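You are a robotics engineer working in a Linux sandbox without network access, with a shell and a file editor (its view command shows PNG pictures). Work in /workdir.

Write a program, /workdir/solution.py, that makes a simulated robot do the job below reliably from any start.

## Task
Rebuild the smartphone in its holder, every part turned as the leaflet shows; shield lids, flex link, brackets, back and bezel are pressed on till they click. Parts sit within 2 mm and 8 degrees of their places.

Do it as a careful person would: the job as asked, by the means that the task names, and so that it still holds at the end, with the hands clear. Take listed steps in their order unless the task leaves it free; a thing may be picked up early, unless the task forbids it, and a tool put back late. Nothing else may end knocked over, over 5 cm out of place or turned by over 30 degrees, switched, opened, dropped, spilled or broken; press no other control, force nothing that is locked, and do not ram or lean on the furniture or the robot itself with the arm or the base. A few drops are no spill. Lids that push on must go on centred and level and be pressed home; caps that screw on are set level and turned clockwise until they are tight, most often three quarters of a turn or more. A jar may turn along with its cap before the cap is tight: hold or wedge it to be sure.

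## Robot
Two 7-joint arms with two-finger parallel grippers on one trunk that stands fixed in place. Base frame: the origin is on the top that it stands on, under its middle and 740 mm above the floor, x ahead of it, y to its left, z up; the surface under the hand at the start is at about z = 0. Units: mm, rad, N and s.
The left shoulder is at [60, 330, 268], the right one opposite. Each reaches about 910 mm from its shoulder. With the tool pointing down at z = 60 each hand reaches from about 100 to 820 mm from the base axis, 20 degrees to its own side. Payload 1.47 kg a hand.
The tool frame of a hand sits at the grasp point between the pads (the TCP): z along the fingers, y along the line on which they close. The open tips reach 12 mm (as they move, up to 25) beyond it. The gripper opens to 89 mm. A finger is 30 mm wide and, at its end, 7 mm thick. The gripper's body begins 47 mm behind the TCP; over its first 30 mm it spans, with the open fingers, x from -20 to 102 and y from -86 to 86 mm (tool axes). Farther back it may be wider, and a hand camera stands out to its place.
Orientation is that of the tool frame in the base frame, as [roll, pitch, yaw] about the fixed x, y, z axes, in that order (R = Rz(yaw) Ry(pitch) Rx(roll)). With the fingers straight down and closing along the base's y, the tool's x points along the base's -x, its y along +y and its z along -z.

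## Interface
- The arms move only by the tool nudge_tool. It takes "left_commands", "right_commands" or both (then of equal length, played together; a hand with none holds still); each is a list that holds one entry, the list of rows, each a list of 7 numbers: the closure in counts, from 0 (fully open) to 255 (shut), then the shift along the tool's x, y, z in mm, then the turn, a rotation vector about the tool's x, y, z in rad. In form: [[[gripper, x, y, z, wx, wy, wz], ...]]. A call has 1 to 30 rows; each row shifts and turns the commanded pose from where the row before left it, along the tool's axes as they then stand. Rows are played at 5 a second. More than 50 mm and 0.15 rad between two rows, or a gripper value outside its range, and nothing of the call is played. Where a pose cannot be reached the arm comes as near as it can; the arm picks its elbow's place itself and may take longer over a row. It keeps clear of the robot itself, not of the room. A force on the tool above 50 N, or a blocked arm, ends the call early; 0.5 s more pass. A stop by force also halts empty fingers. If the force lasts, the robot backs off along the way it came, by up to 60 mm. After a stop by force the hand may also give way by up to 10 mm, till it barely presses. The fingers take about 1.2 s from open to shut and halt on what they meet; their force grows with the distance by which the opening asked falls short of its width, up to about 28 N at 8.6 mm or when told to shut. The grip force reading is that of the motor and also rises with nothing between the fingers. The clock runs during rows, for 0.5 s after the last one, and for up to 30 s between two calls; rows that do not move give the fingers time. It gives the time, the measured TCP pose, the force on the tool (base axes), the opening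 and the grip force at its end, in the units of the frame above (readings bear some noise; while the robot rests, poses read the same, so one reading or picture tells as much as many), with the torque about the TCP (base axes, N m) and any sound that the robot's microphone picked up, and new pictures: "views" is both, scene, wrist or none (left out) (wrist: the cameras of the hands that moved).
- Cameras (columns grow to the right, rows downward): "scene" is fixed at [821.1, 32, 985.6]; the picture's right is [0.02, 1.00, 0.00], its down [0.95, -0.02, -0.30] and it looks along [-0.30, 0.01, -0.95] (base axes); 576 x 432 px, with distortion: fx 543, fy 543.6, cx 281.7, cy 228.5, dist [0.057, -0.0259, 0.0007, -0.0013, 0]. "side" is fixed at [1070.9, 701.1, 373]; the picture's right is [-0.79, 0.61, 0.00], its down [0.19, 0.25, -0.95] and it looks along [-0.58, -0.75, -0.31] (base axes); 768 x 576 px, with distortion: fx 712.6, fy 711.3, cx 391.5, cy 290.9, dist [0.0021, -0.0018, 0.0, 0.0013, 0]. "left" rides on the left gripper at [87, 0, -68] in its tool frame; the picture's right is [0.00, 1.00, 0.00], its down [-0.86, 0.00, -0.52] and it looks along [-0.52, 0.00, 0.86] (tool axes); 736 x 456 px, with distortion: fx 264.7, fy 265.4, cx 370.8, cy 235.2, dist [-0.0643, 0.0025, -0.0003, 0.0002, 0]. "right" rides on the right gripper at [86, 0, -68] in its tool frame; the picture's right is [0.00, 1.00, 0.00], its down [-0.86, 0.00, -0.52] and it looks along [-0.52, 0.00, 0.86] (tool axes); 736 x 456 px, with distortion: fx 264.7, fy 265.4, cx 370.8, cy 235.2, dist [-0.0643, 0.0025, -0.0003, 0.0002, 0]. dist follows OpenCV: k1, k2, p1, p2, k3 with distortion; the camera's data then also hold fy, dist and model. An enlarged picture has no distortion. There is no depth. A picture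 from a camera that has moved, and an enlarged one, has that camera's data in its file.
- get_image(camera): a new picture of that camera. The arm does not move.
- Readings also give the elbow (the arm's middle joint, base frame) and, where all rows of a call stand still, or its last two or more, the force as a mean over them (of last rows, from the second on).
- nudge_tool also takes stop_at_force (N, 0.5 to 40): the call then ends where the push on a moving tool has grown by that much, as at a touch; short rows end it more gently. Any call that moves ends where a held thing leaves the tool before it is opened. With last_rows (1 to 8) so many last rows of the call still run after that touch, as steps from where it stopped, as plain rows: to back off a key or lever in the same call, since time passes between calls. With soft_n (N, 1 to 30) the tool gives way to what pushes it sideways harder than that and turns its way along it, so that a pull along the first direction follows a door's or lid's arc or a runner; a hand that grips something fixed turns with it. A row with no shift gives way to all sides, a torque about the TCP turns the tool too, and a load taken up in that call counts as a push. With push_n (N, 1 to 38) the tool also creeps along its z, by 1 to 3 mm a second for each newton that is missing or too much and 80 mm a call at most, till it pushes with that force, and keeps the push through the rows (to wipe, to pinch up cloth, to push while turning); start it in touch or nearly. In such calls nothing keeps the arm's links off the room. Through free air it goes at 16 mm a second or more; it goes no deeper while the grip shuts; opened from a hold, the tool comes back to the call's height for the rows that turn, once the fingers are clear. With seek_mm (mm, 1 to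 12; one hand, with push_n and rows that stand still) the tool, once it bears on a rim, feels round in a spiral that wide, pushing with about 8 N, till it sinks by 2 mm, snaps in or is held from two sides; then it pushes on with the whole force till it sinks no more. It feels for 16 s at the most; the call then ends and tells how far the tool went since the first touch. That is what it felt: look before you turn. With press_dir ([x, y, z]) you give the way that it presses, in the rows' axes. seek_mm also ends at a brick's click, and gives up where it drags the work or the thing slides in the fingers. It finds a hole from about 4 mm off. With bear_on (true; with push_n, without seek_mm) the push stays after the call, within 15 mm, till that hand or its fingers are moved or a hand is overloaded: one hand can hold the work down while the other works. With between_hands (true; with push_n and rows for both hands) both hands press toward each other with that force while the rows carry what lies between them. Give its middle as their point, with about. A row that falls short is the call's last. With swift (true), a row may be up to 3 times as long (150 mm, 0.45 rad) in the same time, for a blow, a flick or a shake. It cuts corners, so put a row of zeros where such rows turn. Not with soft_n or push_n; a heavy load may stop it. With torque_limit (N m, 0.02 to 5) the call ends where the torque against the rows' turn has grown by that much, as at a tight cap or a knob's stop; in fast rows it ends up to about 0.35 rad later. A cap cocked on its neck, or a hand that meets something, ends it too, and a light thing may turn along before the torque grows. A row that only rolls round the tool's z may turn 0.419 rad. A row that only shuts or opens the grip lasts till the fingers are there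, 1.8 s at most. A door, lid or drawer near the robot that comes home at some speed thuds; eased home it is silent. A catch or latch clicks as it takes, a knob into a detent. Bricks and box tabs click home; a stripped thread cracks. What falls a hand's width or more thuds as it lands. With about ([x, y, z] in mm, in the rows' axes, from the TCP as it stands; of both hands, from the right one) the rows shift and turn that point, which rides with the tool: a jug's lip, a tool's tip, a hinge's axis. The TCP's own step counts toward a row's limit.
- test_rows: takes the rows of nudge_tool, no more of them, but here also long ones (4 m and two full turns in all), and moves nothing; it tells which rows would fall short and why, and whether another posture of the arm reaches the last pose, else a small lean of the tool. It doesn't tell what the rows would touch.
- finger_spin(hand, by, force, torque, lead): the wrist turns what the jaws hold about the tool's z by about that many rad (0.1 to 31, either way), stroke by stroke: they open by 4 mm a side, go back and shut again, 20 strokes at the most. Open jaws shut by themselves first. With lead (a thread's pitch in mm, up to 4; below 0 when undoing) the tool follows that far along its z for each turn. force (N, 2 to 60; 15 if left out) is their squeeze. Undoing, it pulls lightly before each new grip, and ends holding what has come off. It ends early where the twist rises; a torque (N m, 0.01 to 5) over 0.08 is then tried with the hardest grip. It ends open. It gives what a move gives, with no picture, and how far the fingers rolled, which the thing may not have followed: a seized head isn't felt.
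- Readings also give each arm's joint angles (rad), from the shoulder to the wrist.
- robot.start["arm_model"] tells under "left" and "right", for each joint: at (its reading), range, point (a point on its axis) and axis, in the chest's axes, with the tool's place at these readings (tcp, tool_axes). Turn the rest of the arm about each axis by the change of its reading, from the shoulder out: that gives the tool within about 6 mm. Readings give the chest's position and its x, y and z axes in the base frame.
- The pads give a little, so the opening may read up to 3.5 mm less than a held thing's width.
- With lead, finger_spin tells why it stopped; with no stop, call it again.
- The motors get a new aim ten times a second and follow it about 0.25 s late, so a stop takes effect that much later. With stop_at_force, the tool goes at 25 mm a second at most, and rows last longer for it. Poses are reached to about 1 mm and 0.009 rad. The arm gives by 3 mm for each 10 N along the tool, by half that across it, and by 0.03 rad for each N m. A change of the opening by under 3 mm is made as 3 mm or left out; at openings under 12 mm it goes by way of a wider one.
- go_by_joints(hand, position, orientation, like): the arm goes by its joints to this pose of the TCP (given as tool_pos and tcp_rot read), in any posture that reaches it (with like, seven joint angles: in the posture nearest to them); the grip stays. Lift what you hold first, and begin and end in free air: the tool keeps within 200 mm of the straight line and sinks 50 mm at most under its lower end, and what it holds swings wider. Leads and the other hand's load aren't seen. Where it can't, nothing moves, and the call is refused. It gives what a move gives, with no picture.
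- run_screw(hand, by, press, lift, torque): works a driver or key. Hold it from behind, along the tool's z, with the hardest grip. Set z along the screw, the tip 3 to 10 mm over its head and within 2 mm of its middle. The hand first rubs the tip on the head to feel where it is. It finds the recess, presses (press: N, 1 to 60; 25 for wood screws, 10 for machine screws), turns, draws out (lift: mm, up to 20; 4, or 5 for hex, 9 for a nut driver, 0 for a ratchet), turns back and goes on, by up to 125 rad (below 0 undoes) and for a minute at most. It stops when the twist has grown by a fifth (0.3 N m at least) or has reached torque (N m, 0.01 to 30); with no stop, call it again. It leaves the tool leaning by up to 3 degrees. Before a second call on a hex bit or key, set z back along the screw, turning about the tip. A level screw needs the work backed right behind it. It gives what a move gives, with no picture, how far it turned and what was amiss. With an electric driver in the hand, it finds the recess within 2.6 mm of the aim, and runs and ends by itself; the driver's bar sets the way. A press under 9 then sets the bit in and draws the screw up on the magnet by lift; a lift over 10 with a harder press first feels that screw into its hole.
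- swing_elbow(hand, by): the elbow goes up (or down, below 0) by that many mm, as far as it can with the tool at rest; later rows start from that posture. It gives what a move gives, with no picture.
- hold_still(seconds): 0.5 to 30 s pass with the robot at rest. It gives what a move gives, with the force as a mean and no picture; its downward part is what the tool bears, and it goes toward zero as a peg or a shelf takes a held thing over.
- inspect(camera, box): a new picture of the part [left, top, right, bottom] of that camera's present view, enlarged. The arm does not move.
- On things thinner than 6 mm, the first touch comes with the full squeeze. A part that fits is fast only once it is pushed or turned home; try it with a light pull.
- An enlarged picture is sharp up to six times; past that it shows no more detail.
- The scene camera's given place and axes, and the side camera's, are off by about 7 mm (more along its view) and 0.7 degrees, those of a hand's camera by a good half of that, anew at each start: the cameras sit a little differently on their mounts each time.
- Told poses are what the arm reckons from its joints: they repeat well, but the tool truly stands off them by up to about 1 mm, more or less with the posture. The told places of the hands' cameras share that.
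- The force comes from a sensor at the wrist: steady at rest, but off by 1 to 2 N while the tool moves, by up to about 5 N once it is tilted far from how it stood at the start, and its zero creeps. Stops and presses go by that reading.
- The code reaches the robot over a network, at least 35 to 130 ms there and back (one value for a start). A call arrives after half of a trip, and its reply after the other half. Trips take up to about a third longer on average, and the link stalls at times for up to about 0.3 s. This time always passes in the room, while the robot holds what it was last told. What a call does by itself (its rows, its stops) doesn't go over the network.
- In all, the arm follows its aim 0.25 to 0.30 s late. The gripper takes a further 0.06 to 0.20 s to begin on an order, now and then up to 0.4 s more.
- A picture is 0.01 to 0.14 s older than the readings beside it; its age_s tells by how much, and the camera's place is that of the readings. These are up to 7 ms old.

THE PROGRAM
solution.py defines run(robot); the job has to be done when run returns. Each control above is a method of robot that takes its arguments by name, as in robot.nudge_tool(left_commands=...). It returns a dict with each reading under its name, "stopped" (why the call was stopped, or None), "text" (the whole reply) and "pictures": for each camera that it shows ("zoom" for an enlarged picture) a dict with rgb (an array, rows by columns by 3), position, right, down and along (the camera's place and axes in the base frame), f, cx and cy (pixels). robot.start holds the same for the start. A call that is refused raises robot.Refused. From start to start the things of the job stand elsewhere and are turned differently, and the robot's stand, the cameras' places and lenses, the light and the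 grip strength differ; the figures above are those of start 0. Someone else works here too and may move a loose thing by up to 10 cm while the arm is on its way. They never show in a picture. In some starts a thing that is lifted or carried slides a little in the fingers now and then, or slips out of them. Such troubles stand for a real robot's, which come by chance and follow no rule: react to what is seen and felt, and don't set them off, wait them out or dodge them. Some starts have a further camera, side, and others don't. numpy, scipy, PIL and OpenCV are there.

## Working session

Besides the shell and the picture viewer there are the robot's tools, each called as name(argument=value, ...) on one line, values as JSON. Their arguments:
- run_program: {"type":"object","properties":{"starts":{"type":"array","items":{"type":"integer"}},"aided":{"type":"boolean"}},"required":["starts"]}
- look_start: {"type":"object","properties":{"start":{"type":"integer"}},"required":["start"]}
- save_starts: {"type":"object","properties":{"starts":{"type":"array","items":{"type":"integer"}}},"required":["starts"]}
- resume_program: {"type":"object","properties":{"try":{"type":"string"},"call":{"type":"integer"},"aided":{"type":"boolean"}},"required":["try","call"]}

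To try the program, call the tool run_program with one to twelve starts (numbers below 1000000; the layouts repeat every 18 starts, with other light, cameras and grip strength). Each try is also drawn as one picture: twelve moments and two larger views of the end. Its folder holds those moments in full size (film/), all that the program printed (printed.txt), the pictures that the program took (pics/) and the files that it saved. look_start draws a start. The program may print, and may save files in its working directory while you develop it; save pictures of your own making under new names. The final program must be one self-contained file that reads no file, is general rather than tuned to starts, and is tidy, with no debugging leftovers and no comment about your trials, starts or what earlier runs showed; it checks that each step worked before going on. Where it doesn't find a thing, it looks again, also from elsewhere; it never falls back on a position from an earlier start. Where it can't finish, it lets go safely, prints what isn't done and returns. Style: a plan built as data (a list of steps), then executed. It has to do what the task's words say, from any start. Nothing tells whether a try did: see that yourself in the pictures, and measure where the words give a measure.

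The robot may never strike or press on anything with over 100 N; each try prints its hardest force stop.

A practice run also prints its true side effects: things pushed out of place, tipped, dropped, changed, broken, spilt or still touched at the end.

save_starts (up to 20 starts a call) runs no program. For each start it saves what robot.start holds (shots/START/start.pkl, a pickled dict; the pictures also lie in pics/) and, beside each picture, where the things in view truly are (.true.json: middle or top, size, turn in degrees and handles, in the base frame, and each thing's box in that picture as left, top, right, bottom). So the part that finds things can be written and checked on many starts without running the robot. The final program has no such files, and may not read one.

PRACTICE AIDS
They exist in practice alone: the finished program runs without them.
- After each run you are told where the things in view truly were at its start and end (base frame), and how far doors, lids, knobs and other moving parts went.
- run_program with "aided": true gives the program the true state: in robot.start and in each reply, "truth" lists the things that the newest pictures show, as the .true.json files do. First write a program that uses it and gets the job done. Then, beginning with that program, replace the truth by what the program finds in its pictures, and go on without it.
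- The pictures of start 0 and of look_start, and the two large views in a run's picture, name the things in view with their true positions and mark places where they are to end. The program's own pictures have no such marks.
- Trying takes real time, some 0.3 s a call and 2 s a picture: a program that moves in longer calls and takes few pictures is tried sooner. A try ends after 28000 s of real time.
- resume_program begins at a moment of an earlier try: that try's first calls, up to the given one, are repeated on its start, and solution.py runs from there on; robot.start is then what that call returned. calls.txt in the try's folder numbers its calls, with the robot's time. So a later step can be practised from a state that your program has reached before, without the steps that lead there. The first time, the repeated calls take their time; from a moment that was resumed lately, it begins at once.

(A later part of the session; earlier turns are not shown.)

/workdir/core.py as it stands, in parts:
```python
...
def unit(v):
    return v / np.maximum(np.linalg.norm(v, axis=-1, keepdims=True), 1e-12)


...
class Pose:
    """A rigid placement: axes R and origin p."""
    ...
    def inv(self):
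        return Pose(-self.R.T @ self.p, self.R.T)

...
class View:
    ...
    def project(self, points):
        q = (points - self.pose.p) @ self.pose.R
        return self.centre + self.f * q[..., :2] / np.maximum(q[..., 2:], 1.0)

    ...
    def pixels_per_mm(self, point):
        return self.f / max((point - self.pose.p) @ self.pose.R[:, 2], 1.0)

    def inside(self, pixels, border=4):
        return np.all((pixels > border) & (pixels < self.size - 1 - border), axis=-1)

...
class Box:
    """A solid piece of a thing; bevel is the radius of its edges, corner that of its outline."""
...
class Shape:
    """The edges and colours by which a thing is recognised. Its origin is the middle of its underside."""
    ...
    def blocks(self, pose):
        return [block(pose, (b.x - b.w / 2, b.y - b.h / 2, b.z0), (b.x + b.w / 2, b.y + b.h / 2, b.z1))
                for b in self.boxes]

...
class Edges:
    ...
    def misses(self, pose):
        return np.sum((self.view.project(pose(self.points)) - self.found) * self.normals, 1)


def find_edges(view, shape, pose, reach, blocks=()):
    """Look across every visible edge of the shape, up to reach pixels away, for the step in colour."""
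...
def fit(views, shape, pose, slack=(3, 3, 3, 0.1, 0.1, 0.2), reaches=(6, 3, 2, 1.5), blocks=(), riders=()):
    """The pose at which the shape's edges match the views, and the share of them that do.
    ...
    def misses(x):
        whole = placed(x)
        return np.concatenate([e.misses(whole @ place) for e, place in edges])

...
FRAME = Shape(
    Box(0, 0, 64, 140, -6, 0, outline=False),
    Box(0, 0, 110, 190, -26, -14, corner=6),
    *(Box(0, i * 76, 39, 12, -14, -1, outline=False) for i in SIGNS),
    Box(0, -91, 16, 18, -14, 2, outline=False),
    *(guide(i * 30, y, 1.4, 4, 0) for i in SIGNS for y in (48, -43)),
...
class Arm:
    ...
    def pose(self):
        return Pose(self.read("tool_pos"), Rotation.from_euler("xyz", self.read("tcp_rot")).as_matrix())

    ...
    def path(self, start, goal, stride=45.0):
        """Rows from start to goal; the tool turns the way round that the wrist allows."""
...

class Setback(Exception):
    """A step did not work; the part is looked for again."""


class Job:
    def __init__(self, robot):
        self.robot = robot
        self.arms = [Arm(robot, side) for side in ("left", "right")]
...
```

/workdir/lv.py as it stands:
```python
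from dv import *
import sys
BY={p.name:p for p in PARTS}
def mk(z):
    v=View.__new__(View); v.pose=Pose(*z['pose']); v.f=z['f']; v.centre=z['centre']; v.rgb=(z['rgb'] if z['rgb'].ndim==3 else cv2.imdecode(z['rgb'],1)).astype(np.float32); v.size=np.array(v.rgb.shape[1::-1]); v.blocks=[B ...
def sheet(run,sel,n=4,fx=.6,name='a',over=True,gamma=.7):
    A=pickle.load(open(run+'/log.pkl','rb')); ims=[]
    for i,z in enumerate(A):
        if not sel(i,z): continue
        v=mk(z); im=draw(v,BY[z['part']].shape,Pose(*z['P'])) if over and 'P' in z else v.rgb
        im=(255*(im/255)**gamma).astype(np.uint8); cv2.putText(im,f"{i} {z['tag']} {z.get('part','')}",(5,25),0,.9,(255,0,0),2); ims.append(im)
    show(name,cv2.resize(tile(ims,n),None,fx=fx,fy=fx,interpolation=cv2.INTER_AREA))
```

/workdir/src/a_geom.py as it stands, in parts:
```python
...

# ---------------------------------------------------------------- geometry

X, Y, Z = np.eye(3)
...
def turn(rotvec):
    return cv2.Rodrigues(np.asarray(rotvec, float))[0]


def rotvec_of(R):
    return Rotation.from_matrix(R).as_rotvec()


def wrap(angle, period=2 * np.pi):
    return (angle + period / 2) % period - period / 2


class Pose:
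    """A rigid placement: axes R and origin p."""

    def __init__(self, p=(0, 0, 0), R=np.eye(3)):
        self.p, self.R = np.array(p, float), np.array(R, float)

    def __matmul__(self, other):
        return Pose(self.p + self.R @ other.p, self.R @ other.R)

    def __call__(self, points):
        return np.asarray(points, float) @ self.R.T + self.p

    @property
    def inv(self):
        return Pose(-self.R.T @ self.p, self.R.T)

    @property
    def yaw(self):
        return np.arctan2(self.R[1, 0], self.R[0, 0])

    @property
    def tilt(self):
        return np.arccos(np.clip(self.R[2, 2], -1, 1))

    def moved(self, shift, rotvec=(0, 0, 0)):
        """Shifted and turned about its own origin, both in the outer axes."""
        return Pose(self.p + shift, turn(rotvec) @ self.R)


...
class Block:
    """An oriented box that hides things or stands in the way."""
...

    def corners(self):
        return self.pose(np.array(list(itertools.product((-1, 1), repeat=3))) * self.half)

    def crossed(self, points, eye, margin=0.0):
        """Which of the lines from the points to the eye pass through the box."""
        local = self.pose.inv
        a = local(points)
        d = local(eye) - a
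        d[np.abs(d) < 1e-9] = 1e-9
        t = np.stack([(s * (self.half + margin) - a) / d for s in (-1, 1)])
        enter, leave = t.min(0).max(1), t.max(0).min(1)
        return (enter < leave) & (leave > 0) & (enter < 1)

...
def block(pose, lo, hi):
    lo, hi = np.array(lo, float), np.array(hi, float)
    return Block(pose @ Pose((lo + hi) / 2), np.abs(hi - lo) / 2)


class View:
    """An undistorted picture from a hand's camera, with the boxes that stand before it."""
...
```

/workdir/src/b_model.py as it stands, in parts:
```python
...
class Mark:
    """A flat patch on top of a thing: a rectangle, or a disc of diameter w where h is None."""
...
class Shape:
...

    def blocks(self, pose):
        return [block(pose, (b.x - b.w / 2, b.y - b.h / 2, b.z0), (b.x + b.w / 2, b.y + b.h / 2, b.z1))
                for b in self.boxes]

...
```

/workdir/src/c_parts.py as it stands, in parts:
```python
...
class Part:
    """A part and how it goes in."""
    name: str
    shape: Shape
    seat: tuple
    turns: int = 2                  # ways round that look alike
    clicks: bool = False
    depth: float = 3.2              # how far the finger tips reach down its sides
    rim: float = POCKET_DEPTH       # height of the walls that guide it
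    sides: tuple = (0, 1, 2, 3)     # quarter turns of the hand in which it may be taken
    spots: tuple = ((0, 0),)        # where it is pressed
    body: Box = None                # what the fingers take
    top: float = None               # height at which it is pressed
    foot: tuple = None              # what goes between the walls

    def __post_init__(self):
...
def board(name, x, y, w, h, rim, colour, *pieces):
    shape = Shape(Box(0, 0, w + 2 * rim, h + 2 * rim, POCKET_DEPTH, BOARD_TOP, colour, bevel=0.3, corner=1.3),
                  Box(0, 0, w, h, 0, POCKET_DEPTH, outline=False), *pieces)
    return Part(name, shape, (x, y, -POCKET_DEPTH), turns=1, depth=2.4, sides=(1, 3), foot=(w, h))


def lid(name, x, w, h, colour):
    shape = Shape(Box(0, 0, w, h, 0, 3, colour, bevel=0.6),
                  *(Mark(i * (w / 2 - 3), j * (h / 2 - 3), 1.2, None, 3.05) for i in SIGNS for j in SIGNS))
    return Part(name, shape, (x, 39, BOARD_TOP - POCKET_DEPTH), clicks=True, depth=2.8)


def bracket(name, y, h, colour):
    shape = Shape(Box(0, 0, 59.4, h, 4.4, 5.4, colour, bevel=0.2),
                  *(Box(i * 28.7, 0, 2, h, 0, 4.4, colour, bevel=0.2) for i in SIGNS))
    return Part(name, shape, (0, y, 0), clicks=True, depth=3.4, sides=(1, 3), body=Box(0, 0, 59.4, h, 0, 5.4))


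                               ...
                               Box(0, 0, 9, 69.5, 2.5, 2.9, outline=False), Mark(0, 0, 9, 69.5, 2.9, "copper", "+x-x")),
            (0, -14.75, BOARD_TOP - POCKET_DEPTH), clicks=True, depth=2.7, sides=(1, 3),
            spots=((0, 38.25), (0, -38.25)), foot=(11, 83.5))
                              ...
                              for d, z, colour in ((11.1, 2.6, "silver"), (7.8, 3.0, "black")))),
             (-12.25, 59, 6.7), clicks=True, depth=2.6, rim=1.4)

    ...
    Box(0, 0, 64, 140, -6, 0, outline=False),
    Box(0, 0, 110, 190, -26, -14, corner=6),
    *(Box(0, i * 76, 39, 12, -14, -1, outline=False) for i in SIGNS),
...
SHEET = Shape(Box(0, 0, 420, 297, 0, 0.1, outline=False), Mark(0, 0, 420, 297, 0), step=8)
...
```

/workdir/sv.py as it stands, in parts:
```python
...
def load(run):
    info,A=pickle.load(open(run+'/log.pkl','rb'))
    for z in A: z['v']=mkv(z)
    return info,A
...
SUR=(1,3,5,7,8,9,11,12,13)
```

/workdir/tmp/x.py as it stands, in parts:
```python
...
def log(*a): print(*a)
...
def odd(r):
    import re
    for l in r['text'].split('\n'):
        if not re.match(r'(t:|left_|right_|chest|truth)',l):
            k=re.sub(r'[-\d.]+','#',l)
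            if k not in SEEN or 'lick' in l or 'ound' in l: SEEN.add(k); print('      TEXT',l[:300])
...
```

View /workdir/tmp/a.png

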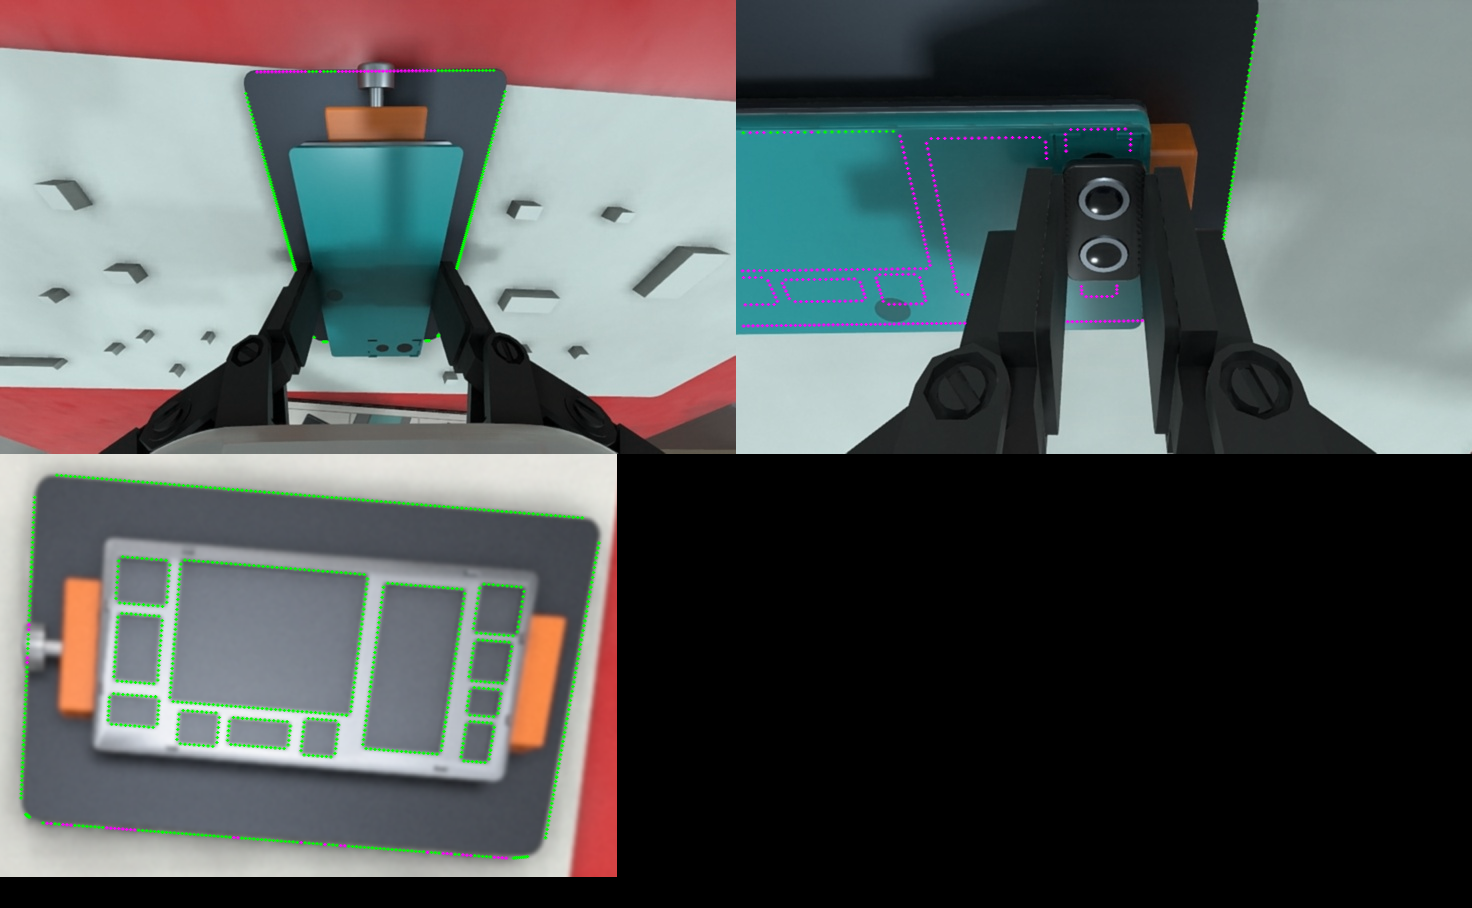

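```bash
cd /workdir; cat > tmp/v4.py <<'E'
import sys; sys.path.insert(0,'.')
from sv import *
POCK=Shape(*[p for p in FRAME.pieces if not(isinstance(p,Box) and p.outline)],step=1.5)
BASE=Shape(Box(0,0,110,190,-26,-14,corner=6),step=1.5)
rows=[]
def add(v,F,blocks=()):
    e=find_edges(v,BASE,F,5,[*blocks,*[b for i,b in enumerate(FRAME.blocks(F)) if i!=1]]); m=e.misses(F)
    for q,mm,w in zip(e.points,m,e.weight):
        if w<.9: continue
        side=0 if abs(abs(q[0])-55)<.1 else 1
        s=unit(F.inv(v.pose.p)-q); out=s[side]*np.sign(q[side])
        rows.append((side,np.sign(q[side]),q[2]>-20,np.degrees(np.arctan2(out,s[2])),-mm/v.pixels_per_mm(F(q))))
for s in SUR[1:]:
    info,B=load(f'runs/026_start{s}'); c=info['cal']['left']; F=Pose(c[3],c[4])
    for z in B:
        if z['tag'] in('over','zoom') and z['v'].inside(z['v'].project(F.p)):
            P,sc=fit([z['v']],POCK,F,(2,2,.3,.002,.002,.01))
            if sc>.9: add(z['v'],P)
A=pickle.load(open('runs/022_start0/log.pkl','rb'))
for z in A[:60]:
    if 'F' in z: add(mk(z),Pose(*z['F']),BY[z['part']].shape.blocks(Pose(*z['P'])))
R=np.array(rows)
for side in(0,1):
  for sg in(-1,1):
    for lo in range(-70,60,15):
        k=(R[:,0]==side)&(R[:,1]==sg)&(R[:,3]>=lo)&(R[:,3]<lo+15)
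        if k.sum()>40: print(side,sg,lo,k.sum(),'top',R[k,2].mean().round(1),np.percentile(R[k,4],(25,50,75)))
E
python tmp/v4.py
```

```text
0 -1 -70 43 top 1.0 [-0.33 -0.32 -0.32]
0 -1 -40 266 top 1.0 [-0.35 -0.33 -0.25]
0 -1 -25 792 top 1.0 [-0.38 -0.28 -0.16]
0 -1 -10 472 top 0.8 [-0.21 -0.08  0.09]
0 -1 5 236 top 0.0 [-0.7  -0.14  0.79]
0 1 -70 45 top 1.0 [-0.4  -0.33 -0.31]
0 1 -55 581 top 1.0 [-0.37 -0.32 -0.27]
0 1 -40 288 top 1.0 [-0.39 -0.26 -0.22]
0 1 -25 1000 top 1.0 [-0.39 -0.23 -0.15]
0 1 -10 354 top 0.7 [-0.11 -0.04  0.16]
0 1 5 236 top 0.0 [-0.48 -0.37  0.96]
1 -1 -25 602 top 1.0 [-0.29 -0.19 -0.09]
1 -1 -10 96 top 0.9 [-0.14 -0.09 -0.02]
1 1 -55 145 top 1.0 [-0.42 -0.38 -0.34]
1 1 -40 118 top 0.9 [-0.5  -0.46 -0.41]
1 1 -25 1027 top 1.0 [-0.32 -0.25 -0.12]
```

```bash
cd /workdir; mkdir -p old; cp -r src old/src_0; python - <<'E'
import re
def sub(f,a,b):
    s=open(f).read(); assert s.count(a)==1,(f,a,s.count(a)); open(f,'w').write(s.replace(a,b))
sub('src/a_geom.py','''    def crossed(self''','''    def distance(self, points):
        return np.linalg.norm(np.maximum(np.abs(self.pose.inv(points)) - self.half, 0), axis=-1)

    def crossed(self''')
sub('src/a_geom.py','''class Pose:''','''def apart(a, b):
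    """The distance between two places as seen from above."""
    return np.hypot(a[0] - b[0], a[1] - b[1])


class Pose:''')
sub('src/a_geom.py','''# ---------------------------------------------------------------- geometry
''','''
class Setback(Exception):
    """A step did not work and may be tried anew."""


# ---------------------------------------------------------------- geometry
''')
f='src/c_parts.py'
sub(f,'Box(0, 0, 110, 190, -26, -14, corner=6)','Box(0, 0, 110, 190, -26, -14, bevel=0.85, corner=6)')
sub(f,'''    step=1.5)


SHEET''','''    step=1.5)
HOLDER = Shape(*FRAME.pieces, Mark(0, 0, 68, 144, 0), step=2)

SHEET''')
sub(f,'depth: float = 3.2 ','depth: float = 3.5 ')
sub(f,'turns=1, depth=2.4,','turns=1, depth=2.8,')
sub(f,'clicks=True, depth=2.8)','clicks=True, depth=3.1)')
sub(f,'clicks=True, depth=2.7,','clicks=True, depth=3.3,')
sub(f,'clicks=True, depth=2.6,','clicks=True, depth=3.1,')
sub(f,'clicks=True, depth=3.4,','clicks=True,')
sub(f,'''    def corners(self):''','''    @property
    def large(self):
        return self.shape.radius > 20

    def corners(self):''')
E
cat > src/d_0kin.py <<'E'


# ---------------------------------------------------------------- an arm's joints
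# Links are stood in for by balls (x, y, z, radius): the left upper arm from its shoulder, the hand from the TCP.

UPPER_ARM = np.array([(0, -45, z, 68) for z in range(0, 151, 25)] + [(0, 0, z, 55) for z in range(100, 301, 25)])
HAND = np.array([*((x, y, z, radius) for x, z, radius in ((0, -55, 22), (78, -72, 26)) for y in (-30, 0, 30)),
                 (0, -20, -105, 40), (0, 20, -105, 40), (0, 0, -160, 48), (0, 0, -235, 60)])


class Chain:
    """The kinematics of one arm, from the robot's own description of it."""

    def __init__(self, start, side):
        model, chest = start["arm_model"][side], Pose(start["chest position"], np.transpose(start["chest axes"]))
        self.points, self.axes = chest(model["point"]), unit(np.array(model["axis"]) @ chest.R.T)
        self.at, self.limits = np.array(model["at"]), np.array(model["range"])
        self.rest = chest @ Pose(model["tcp"], Rotation.from_matrix(np.transpose(model["tool_axes"])).as_matrix())
        self.shoulder, self.sign = self.points[1], np.sign(self.points[1][1])

    def shifts(self, joints):
        """How each link has moved from where the description has it."""
        turns = [turn(axis * angle) for axis, angle in zip(self.axes, joints - self.at)]
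        return [*itertools.accumulate((Pose(p - R @ p, R) for p, R in zip(self.points, turns)), Pose.__matmul__)]

    def tool(self, joints):
        return self.shifts(joints)[-1] @ self.rest

    def room(self, joints, obstacle):
        """How far the upper arm and the hand stay from a block."""
        upper = Pose(self.shoulder, turn(self.axes[0] * joints[0]) @ turn(joints[1] * Y) * (1, self.sign, 1))
        return min(np.min(obstacle.distance(link(balls[:, :3])) - balls[:, 3])
                   for link, balls in ((upper, UPPER_ARM), (self.tool(joints), HAND)))

    def solve(self, tool, swivel):
        """The joint angles for a tool pose with the third joint at swivel, or None; at 0 the elbow is up."""
        dx, dy, _ = tool.p - self.shoulder
        bearing = np.arctan2(dy, dx)
        joints = np.array([-self.sign * bearing - 0.7 * swivel, 0.4, swivel, 1.8, 0, 0.9,
                           self.sign * wrap(heading(tool) - bearing - np.pi)])
        for _ in range(20):
            shifts = self.shifts(joints)
            now = shifts[-1] @ self.rest
            error = np.r_[tool.p - now.p, 300 * rotvec_of(tool.R @ now.R.T)]
            if np.abs(error).max() < 0.5:
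                joints = wrap(joints)
                spare = np.minimum(joints - self.limits[:, 0], self.limits[:, 1] - joints)
                return joints if spare.min() > 0.1 else None
            axes = np.array([s.R @ axis for s, axis in zip(shifts, self.axes)])
            levers = now.p - [s(point) for s, point in zip(shifts, self.points)]
            J = np.hstack([np.cross(axes, levers), 300 * axes]).T * (np.arange(7) != 2)
            step = np.linalg.solve(J.T @ J + 30 * np.eye(7), J.T @ error)
            joints = joints + step / max(1, np.abs(step).max() / 0.5)
        return None
E
cat > src/d_arm.py <<'E'


# ---------------------------------------------------------------- an arm and its hand

DOWN = np.diag([-1.0, 1.0, -1.0])
FULL_WIDTH, WRIST_LENGTH, REACH = 88.8, 247.0, 705.0
ANGLE_STEP = np.radians(0.5)
SWIVELS = (0, -0.3, -0.6, 0.3, -0.9, 0.6, -1.2)
SAFE_HEIGHT, SAFE_ROOM = 52.0, 18.0


def tip_length(width):
    """How far the finger tips reach beyond the TCP; the fingers swing on 55 mm links."""
    return np.sqrt(55 ** 2 - (width / 2 - 8.94) ** 2) - 30.04


def upright(x, y, z, yaw, pitch=0.0):
    """A tool pose with the fingers down; at yaw 0 the camera is on the robot's side, and pitch lowers it."""
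    return Pose((x, y, z), turn(yaw * Z) @ DOWN @ turn(-pitch * Y))


def heading(tool):
    return np.arctan2(-tool.R[0, 1], tool.R[1, 1])


def lowest(tool):
    """The height of the hand's lowest point."""
    return min(tool([(-16, 0, 25), (16, 0, 25)])[:, 2].min(), np.min(tool(HAND[:, :3])[:, 2] - HAND[:, 3]))


def raised(tool):
    """The pose, lifted where needed to clear everything on the table."""
    return tool.moved(max(0, SAFE_HEIGHT - lowest(tool)) * Z)


def finger_blocks(tool, width):
    tip = tip_length(width)
    return [block(tool, (-x, s * (width / 2 + y0), tip - z0), (x, s * (width / 2 + y1), tip - z1))
            for s in SIGNS for x, y0, y1, z0, z1 in ((15, 0, 7, 0, 45), (8, 7, 13, 7.5, 45), (12, 0, 28, 40, 70))]


def finger_soles(width, spread_by=0.0):
    """Points on the lower faces of the fingers' plates, pads and ribs (tool axes), swept as they open by spread_by."""
    faces = [(16, 2.2, 7, 0), (13, 0, 2.2, 1.3), (8, 7, 13, 7.5), (16, 2.2, 7, 8), (16, 2.2, 7, 16)]
    return np.array([(x, s * (width / 2 + y), tip_length(width) - up)
                     for s in SIGNS for half, near, far, up in faces for x in np.linspace(-half, half, 21)
                     for y in np.linspace(near, far + spread_by / 2, 6 if up < 8 else 2)])


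def nearest_on(line, pose):
    """The pose on a chain of rows that is nearest to the given one."""
    between = [a.moved(t * (b.p - a.p), t * rotvec_of(b.R @ a.R.T))
               for a, b in zip(line, line[1:]) for t in np.linspace(0, 1, 41)]
    return min(between, key=lambda q: np.linalg.norm(q.p - pose.p) + 30 * np.linalg.norm(q.R - pose.R))


class Arm:
    """One arm: keeps the commanded pose, plans its moves, and takes pictures with the hand's camera."""

    def __init__(self, robot, side):
        self.robot, self.side, self.reply = robot, side, robot.start
        self.chain = Chain(robot.start, side)
        self.shoulder, self.sign = self.chain.shoulder, self.chain.sign
        self.aim, self.closure, self.heard = self.pose, 0, False
        self.lens = robot.start["pictures"][side]
        axes = Rotation.from_matrix(np.column_stack([self.lens[k] for k in ("right", "down", "along")]))
        self.camera = self.pose.inv @ Pose(self.lens["position"], axes.as_matrix())
        self.zoom, self.tip_error = 1.0, 0.0
        self.leaflet = None

    def read(self, name):
        return np.array(self.reply[f"{self.side}_{name}"], float)

    @property
    def pose(self):
        return Pose(self.read("tool_pos"), Rotation.from_euler("xyz", self.read("tcp_rot")).as_matrix())

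    @property
    def width(self):
        return float(self.read("width"))

    @property
    def holding(self):
        return self.read("grip_force") > 6 and self.width > 2

    @property
    def tip_height(self):
        return self.pose((0, 0, tip_length(self.width) + self.tip_error))[2]

    def outward(self, place):
        """The yaw at which the last joint is in the middle of its range, with the camera on the far side."""
        return np.arctan2(*(place - self.shoulder)[1::-1]) + np.pi

    def stretch(self, tool):
        """By how many mm a tool pose lies beyond the arm's reach."""
        return np.linalg.norm(tool((0, 0, -WRIST_LENGTH)) - self.shoulder) - REACH

    def crowding(self, joints):
        """A cost for coming near the leaflet."""
        return (max(0, SAFE_ROOM - self.chain.room(joints, self.leaflet)) / 10) ** 2 if self.leaflet else 0.0

    def postures(self, tool):
        """The joint angles that reach a tool pose on the arm's own side of the table, each after its cost."""
        stretch = self.stretch(tool)
        for swivel in SWIVELS if stretch < 0 and tool.p[1] * self.sign > -220 else ():
            joints = self.chain.solve(tool, swivel)
            if joints is not None:
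                yield (self.crowding(joints) + 0.3 * abs(swivel) + max(0, abs(joints[6]) - 2.1) ** 2
                       + max(0, stretch + 60) / 100), joints

    def strain(self, tool):
        """The cost of the best posture for a tool pose; it is infinite out of reach."""
        best = np.inf
        for cost, joints in self.postures(tool):
            best = min(best, cost)
            if not self.crowding(joints):
                break
        return best

    def route(self, start, end):
        """The cost and the stops of a way between two postures that neither sags nor brushes the leaflet."""
        floor = min(SAFE_HEIGHT, *(lowest(self.chain.tool(q)) for q in (start, end))) - 4
        back, middle = np.array([0, -0.12, 0, 0, 0, 0.12, 0]), (start + end) / 2
        shoulder_first = np.r_[end[0], start[1:]]
        found = []
        for vias in ([], [middle + back], [middle + 2 * back], [middle + 3.5 * back],
                     [start + 3 * back, end + 3 * back], [shoulder_first + back]):
            stops = [start, *vias, end]
            line = [a + t * (b - a) for a, b in zip(stops, stops[1:]) for t in np.arange(1, 11) / 10]
            sag = max(0, floor - min(lowest(self.chain.tool(q)) for q in line))
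            found.append((max(map(self.crowding, line)) + sag + 0.2 * len(vias), stops[1:]))
            if found[-1][0] <= self.crowding(end) + 0.4:
                break
        return min(found, key=lambda item: item[0])

    def jump(self, goal, low):
        """Go by the joints to the goal, in a posture that also suits the pose low that is to follow."""
        start, ways = self.read("joint angles"), []
        for cost, joints in sorted(self.postures(low), key=lambda item: item[0]):
            end = self.chain.solve(goal, joints[2])
            if end is not None and (len(ways) < 2 or cost < min(way[0] for way in ways)):
                detour, stops = self.route(start, end)
                ways.append((cost + detour, stops))
        for _, stops in sorted(ways, key=lambda way: way[0]):
            if _ > 1.5: log('   jump cost', round(_, 1), stops, goal.p)  # DEV
            try:
                for joints in stops:
                    tool = goal if joints is stops[-1] else self.chain.tool(joints)
                    self.note(self.robot.go_by_joints(
                        hand=self.side, position=tool.p.tolist(), like=joints.tolist(),
                        orientation=Rotation.from_matrix(tool.R).as_euler("xyz").tolist()))
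                    self.aim = self.pose if self.reply["stopped"] else tool
                    if self.reply["stopped"]:
                        return False
                if np.abs(self.read("joint angles") - joints).max() > 0.25: log('   posture off', self.read("joint angles"), joints)  # DEV
                return True
            except self.robot.Refused:
                log('   refused', sys.exc_info()[1], start, stops)  # DEV
                continue
        raise Setback(f"the {self.side} arm has no way there")

    def travel(self, goal, low=None):
        """Go up to a height that clears everything, across, and down to the goal."""
        start, end = raised(self.aim), raised(goal)
        if np.linalg.norm(end.p - start.p) < 45 and np.linalg.norm(end.R - start.R) < 0.3:
            arrived = self.go(start, end, goal, still=2)
        else:
            arrived = ((start.p[2] - self.aim.p[2] < 1 or self.go(start, still=0))
                       and self.jump(end, low or goal) and self.go(goal, still=2))
        if not arrived:
            raise Setback(f"the {self.side} arm was stopped: {self.reply['stopped']}")

    def note(self, reply):
        self.reply = reply
        self.heard |= "snap" in reply["text"]
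        odd(reply)  # DEV

    def play(self, poses=(), still=1, **options):
        """Go through the poses, one row each, and rest; tells whether all rows were played."""
        poses = [*poses] or [self.aim]
        poses += poses[-1:] * still
        for i in range(0, len(poses), 30):
            rows, line = [], [self.aim, *poses[i:i + 30]]
            for pose in poses[i:i + 30]:
                step, self.aim = self.aim.inv @ pose, pose
                rows.append([self.closure, *step.p.tolist(), *rotvec_of(step.R).tolist()])
            self.note(self.robot.nudge_tool(**{f"{self.side}_commands": [rows]}, **options))
            if self.reply["stopped"]:
                self.aim = self.pose if "now the measured" in self.reply["text"] else nearest_on(line, self.pose)
                return False
        return True

    def go(self, *goals, stride=30.0, still=1, **options):
        """Go in straight lines through the goals."""
        poses = []
        for start, goal in zip((self.aim, *goals), goals):
            shift, rotvec = goal.p - start.p, rotvec_of(goal.R @ start.R.T)
            count = np.ceil(max(np.linalg.norm(shift) / stride, np.linalg.norm(rotvec) / 0.14) - 1e-6)
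            poses += [start.moved(t * shift, t * rotvec) for t in np.arange(1, count + 1) / max(count, 1)]
        return self.play(poses, still, **options)

    def rise(self, by):
        return self.go(self.aim.moved(by * Z), still=2)

    def feel(self, by, force=2.5, stride=2.0):
        """Go down till something is met, and stay in touch with it; tells whether anything was."""
        if self.go(self.aim.moved(-by * Z), stride=stride, still=0, stop_at_force=force):
            return False
        self.rise(-1)
        return True

    def set_opening(self, width):
        """Takes effect with the next rows."""
        self.closure = int(np.clip(round(255 * (1 - width / FULL_WIDTH)), 0, 255))

    def grip(self, width):
        """Move the fingers to an opening and let them come to rest."""
        self.set_opening(width)
        self.play(still=0)
        self.play(still=2)

    def viewpoint(self, target, yaw, distance, slant, pitch=0.0):
        """A tool pose within reach whose camera sees the target, slant rad ahead of straight down."""
        tool = upright(0, 0, 0, yaw, pitch)
        sight = turn(yaw * Z) @ (np.sin(slant), 0, -np.cos(slant))
        tool = raised(tool.moved(target - distance * sight - (tool @ self.camera).p))
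        while self.stretch(tool) > -15:
            tool = tool.moved(5 * unit((self.shoulder - tool.p) * (1, 1, 0)))
        return tool

    def face(self, target, yaws, distance, slant, pitch=0.0):
        """Go to a viewpoint at the first of the yaws that comes easily."""
        tools = [self.viewpoint(target, yaw, distance, slant, pitch) for yaw in yaws]
        self.travel(tools[np.argmin([self.strain(tool) + 0.25 * rank for rank, tool in enumerate(tools)])])

    def look(self, points, margin=10.0):
        """An enlarged picture of the room around the points."""
        q = (self.pose @ self.camera).inv(np.atleast_2d(points))
        pixels = (self.lens["cx"], self.lens["cy"]) + self.lens["f"] * q[:, :2] / np.maximum(q[:, 2:], 10)
        size = np.array(self.lens["rgb"].shape[1::-1])
        need = np.ptp(pixels, axis=0) + 2 * margin * self.lens["f"] / max(q[:, 2].min(), 10)
        half = size / 2 * np.clip(np.max(need / size), 1 / 6, 1)
        middle = np.clip((pixels.min(0) + pixels.max(0)) / 2, half, size - half)
        box = [int(round(v)) for v in (*(middle - half), *(middle + half))]
        picture = self.robot.inspect(camera=self.side, box=box)["pictures"]["zoom"]
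        return View(picture, self.pose, self.camera, self.zoom, finger_blocks(self.pose, self.width))

    def look_at(self, shape, pose, margin=12.0):
        return self.look(shape.bounds(pose).corners(), margin)
E
python - <<'E'
def sub(f,a,b):
    s=open(f).read(); assert s.count(a)==1,(f,a,s.count(a)); open(f,'w').write(s.replace(a,b))
sub('src/b_model.py','''    def blocks(self, pose):''','''    def bounds(self, pose):
        return Block(pose @ Pose(self.middle), self.size / 2)

    def blocks(self, pose):''')
E
python - <<'E'
import pickle,numpy as np
st=pickle.load(open('/workdir/shots/0/start.pkl','rb'))
for s in('left','right'): print(np.round(st['arm_model'][s]['axis'],2).tolist())
print(pickle.load(open('/workdir/tmp/leaf2.pkl','rb')))
E
```

```text
[[0.0, 0.0, -1.0], [0.6, 0.8, 0.0], [0.33, -0.25, -0.91], [0.36, 0.93, -0.12], [-0.87, 0.38, 0.31], [0.4, 0.92, -0.0], [-0.0, 0.0, 1.0]]
[[0.0, 0.0, 1.0], [-0.99, 0.13, 0.0], [-0.06, -0.42, 0.9], [-0.52, 0.78, 0.33], [0.72, 0.62, -0.32], [-0.65, 0.76, -0.0], [0.0, -0.0, -1.0]]
{1: (array([ 265.16693649, -240.56646444,  128.21900891]), array([[-2.63273024e-03, -4.97071199e-01,  8.67705763e-01],
       [ 9.99988774e-01, -4.72711311e-03,  3.26134637e-04],
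       [ 3.93963115e-03,  8.67696881e-01,  4.97078064e-01]])), 3: (array([200.08740116,  47.68930458, 137.59253751]), array([[ 0.08768323, -0.50461655,  0.85887938],
       [ 0.99613256,  0.04928   , -0.07274201],
       [-0.00561875,  0.86193597,  0.50698601]])), 5: (array([228.37784533, -18.34190904, 137.91431465]), array([[-0.03240587, -0.51150616,  0.85866833],
       [ 0.99946967, -0.01383437,  0.02947857],
       [-0.00319933,  0.85916824,  0.51168321]])), 7: (array([227.3372927 ,  14.45621959, 138.17173861]), array([[ 0.10188705, -0.50743815,  0.85564335],
       [ 0.99478743,  0.05553513, -0.08552082],
       [-0.00412174,  0.85989672,  0.51045141]])), 8: (array([228.43416873, -49.67824421, 138.12248544]), array([[-1.12139972e-01, -5.09674317e-01,  8.53027970e-01],
       [ 9.93692352e-01, -5.71990733e-02,  9.64560801e-02],
       [-3.68777364e-04,  8.58463952e-01,  5.12873773e-01]])), 9: (array([ 2.03201484e+02, -1.36878521e-01,  1.38043889e+02]), array([[-0.12983903, -0.5071917 ,  0.85199672],
       [ 0.99153276, -0.06455476,  0.11267416],
       [-0.00214695,  0.85941216,  0.51127891]])), 11: (array([230.3742875 ,  26.90614401, 137.84847319]), array([[-0.04637614, -0.50869057,  0.85969946],
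       [ 0.99891719, -0.020428  ,  0.04179879],
       [-0.00370071,  0.86070703,  0.50908713]])), 12: (array([199.35287499,   2.62359935, 137.04932079]), array([[-9.01777296e-03, -5.08788727e-01,  8.60844185e-01],
       [ 9.99950624e-01, -9.94090348e-04,  9.88744059e-03],
       [-4.17486142e-03,  8.60890843e-01,  5.08772570e-01]])), 13: (array([237.1429356 , -16.83221244, 138.37191814]), array([[-0.06211847, -0.51118794,  0.8572212 ],
       [ 0.99806634, -0.02991555,  0.05448522],
       [-0.00220794,  0.85894816,  0.51205779]]))}
```

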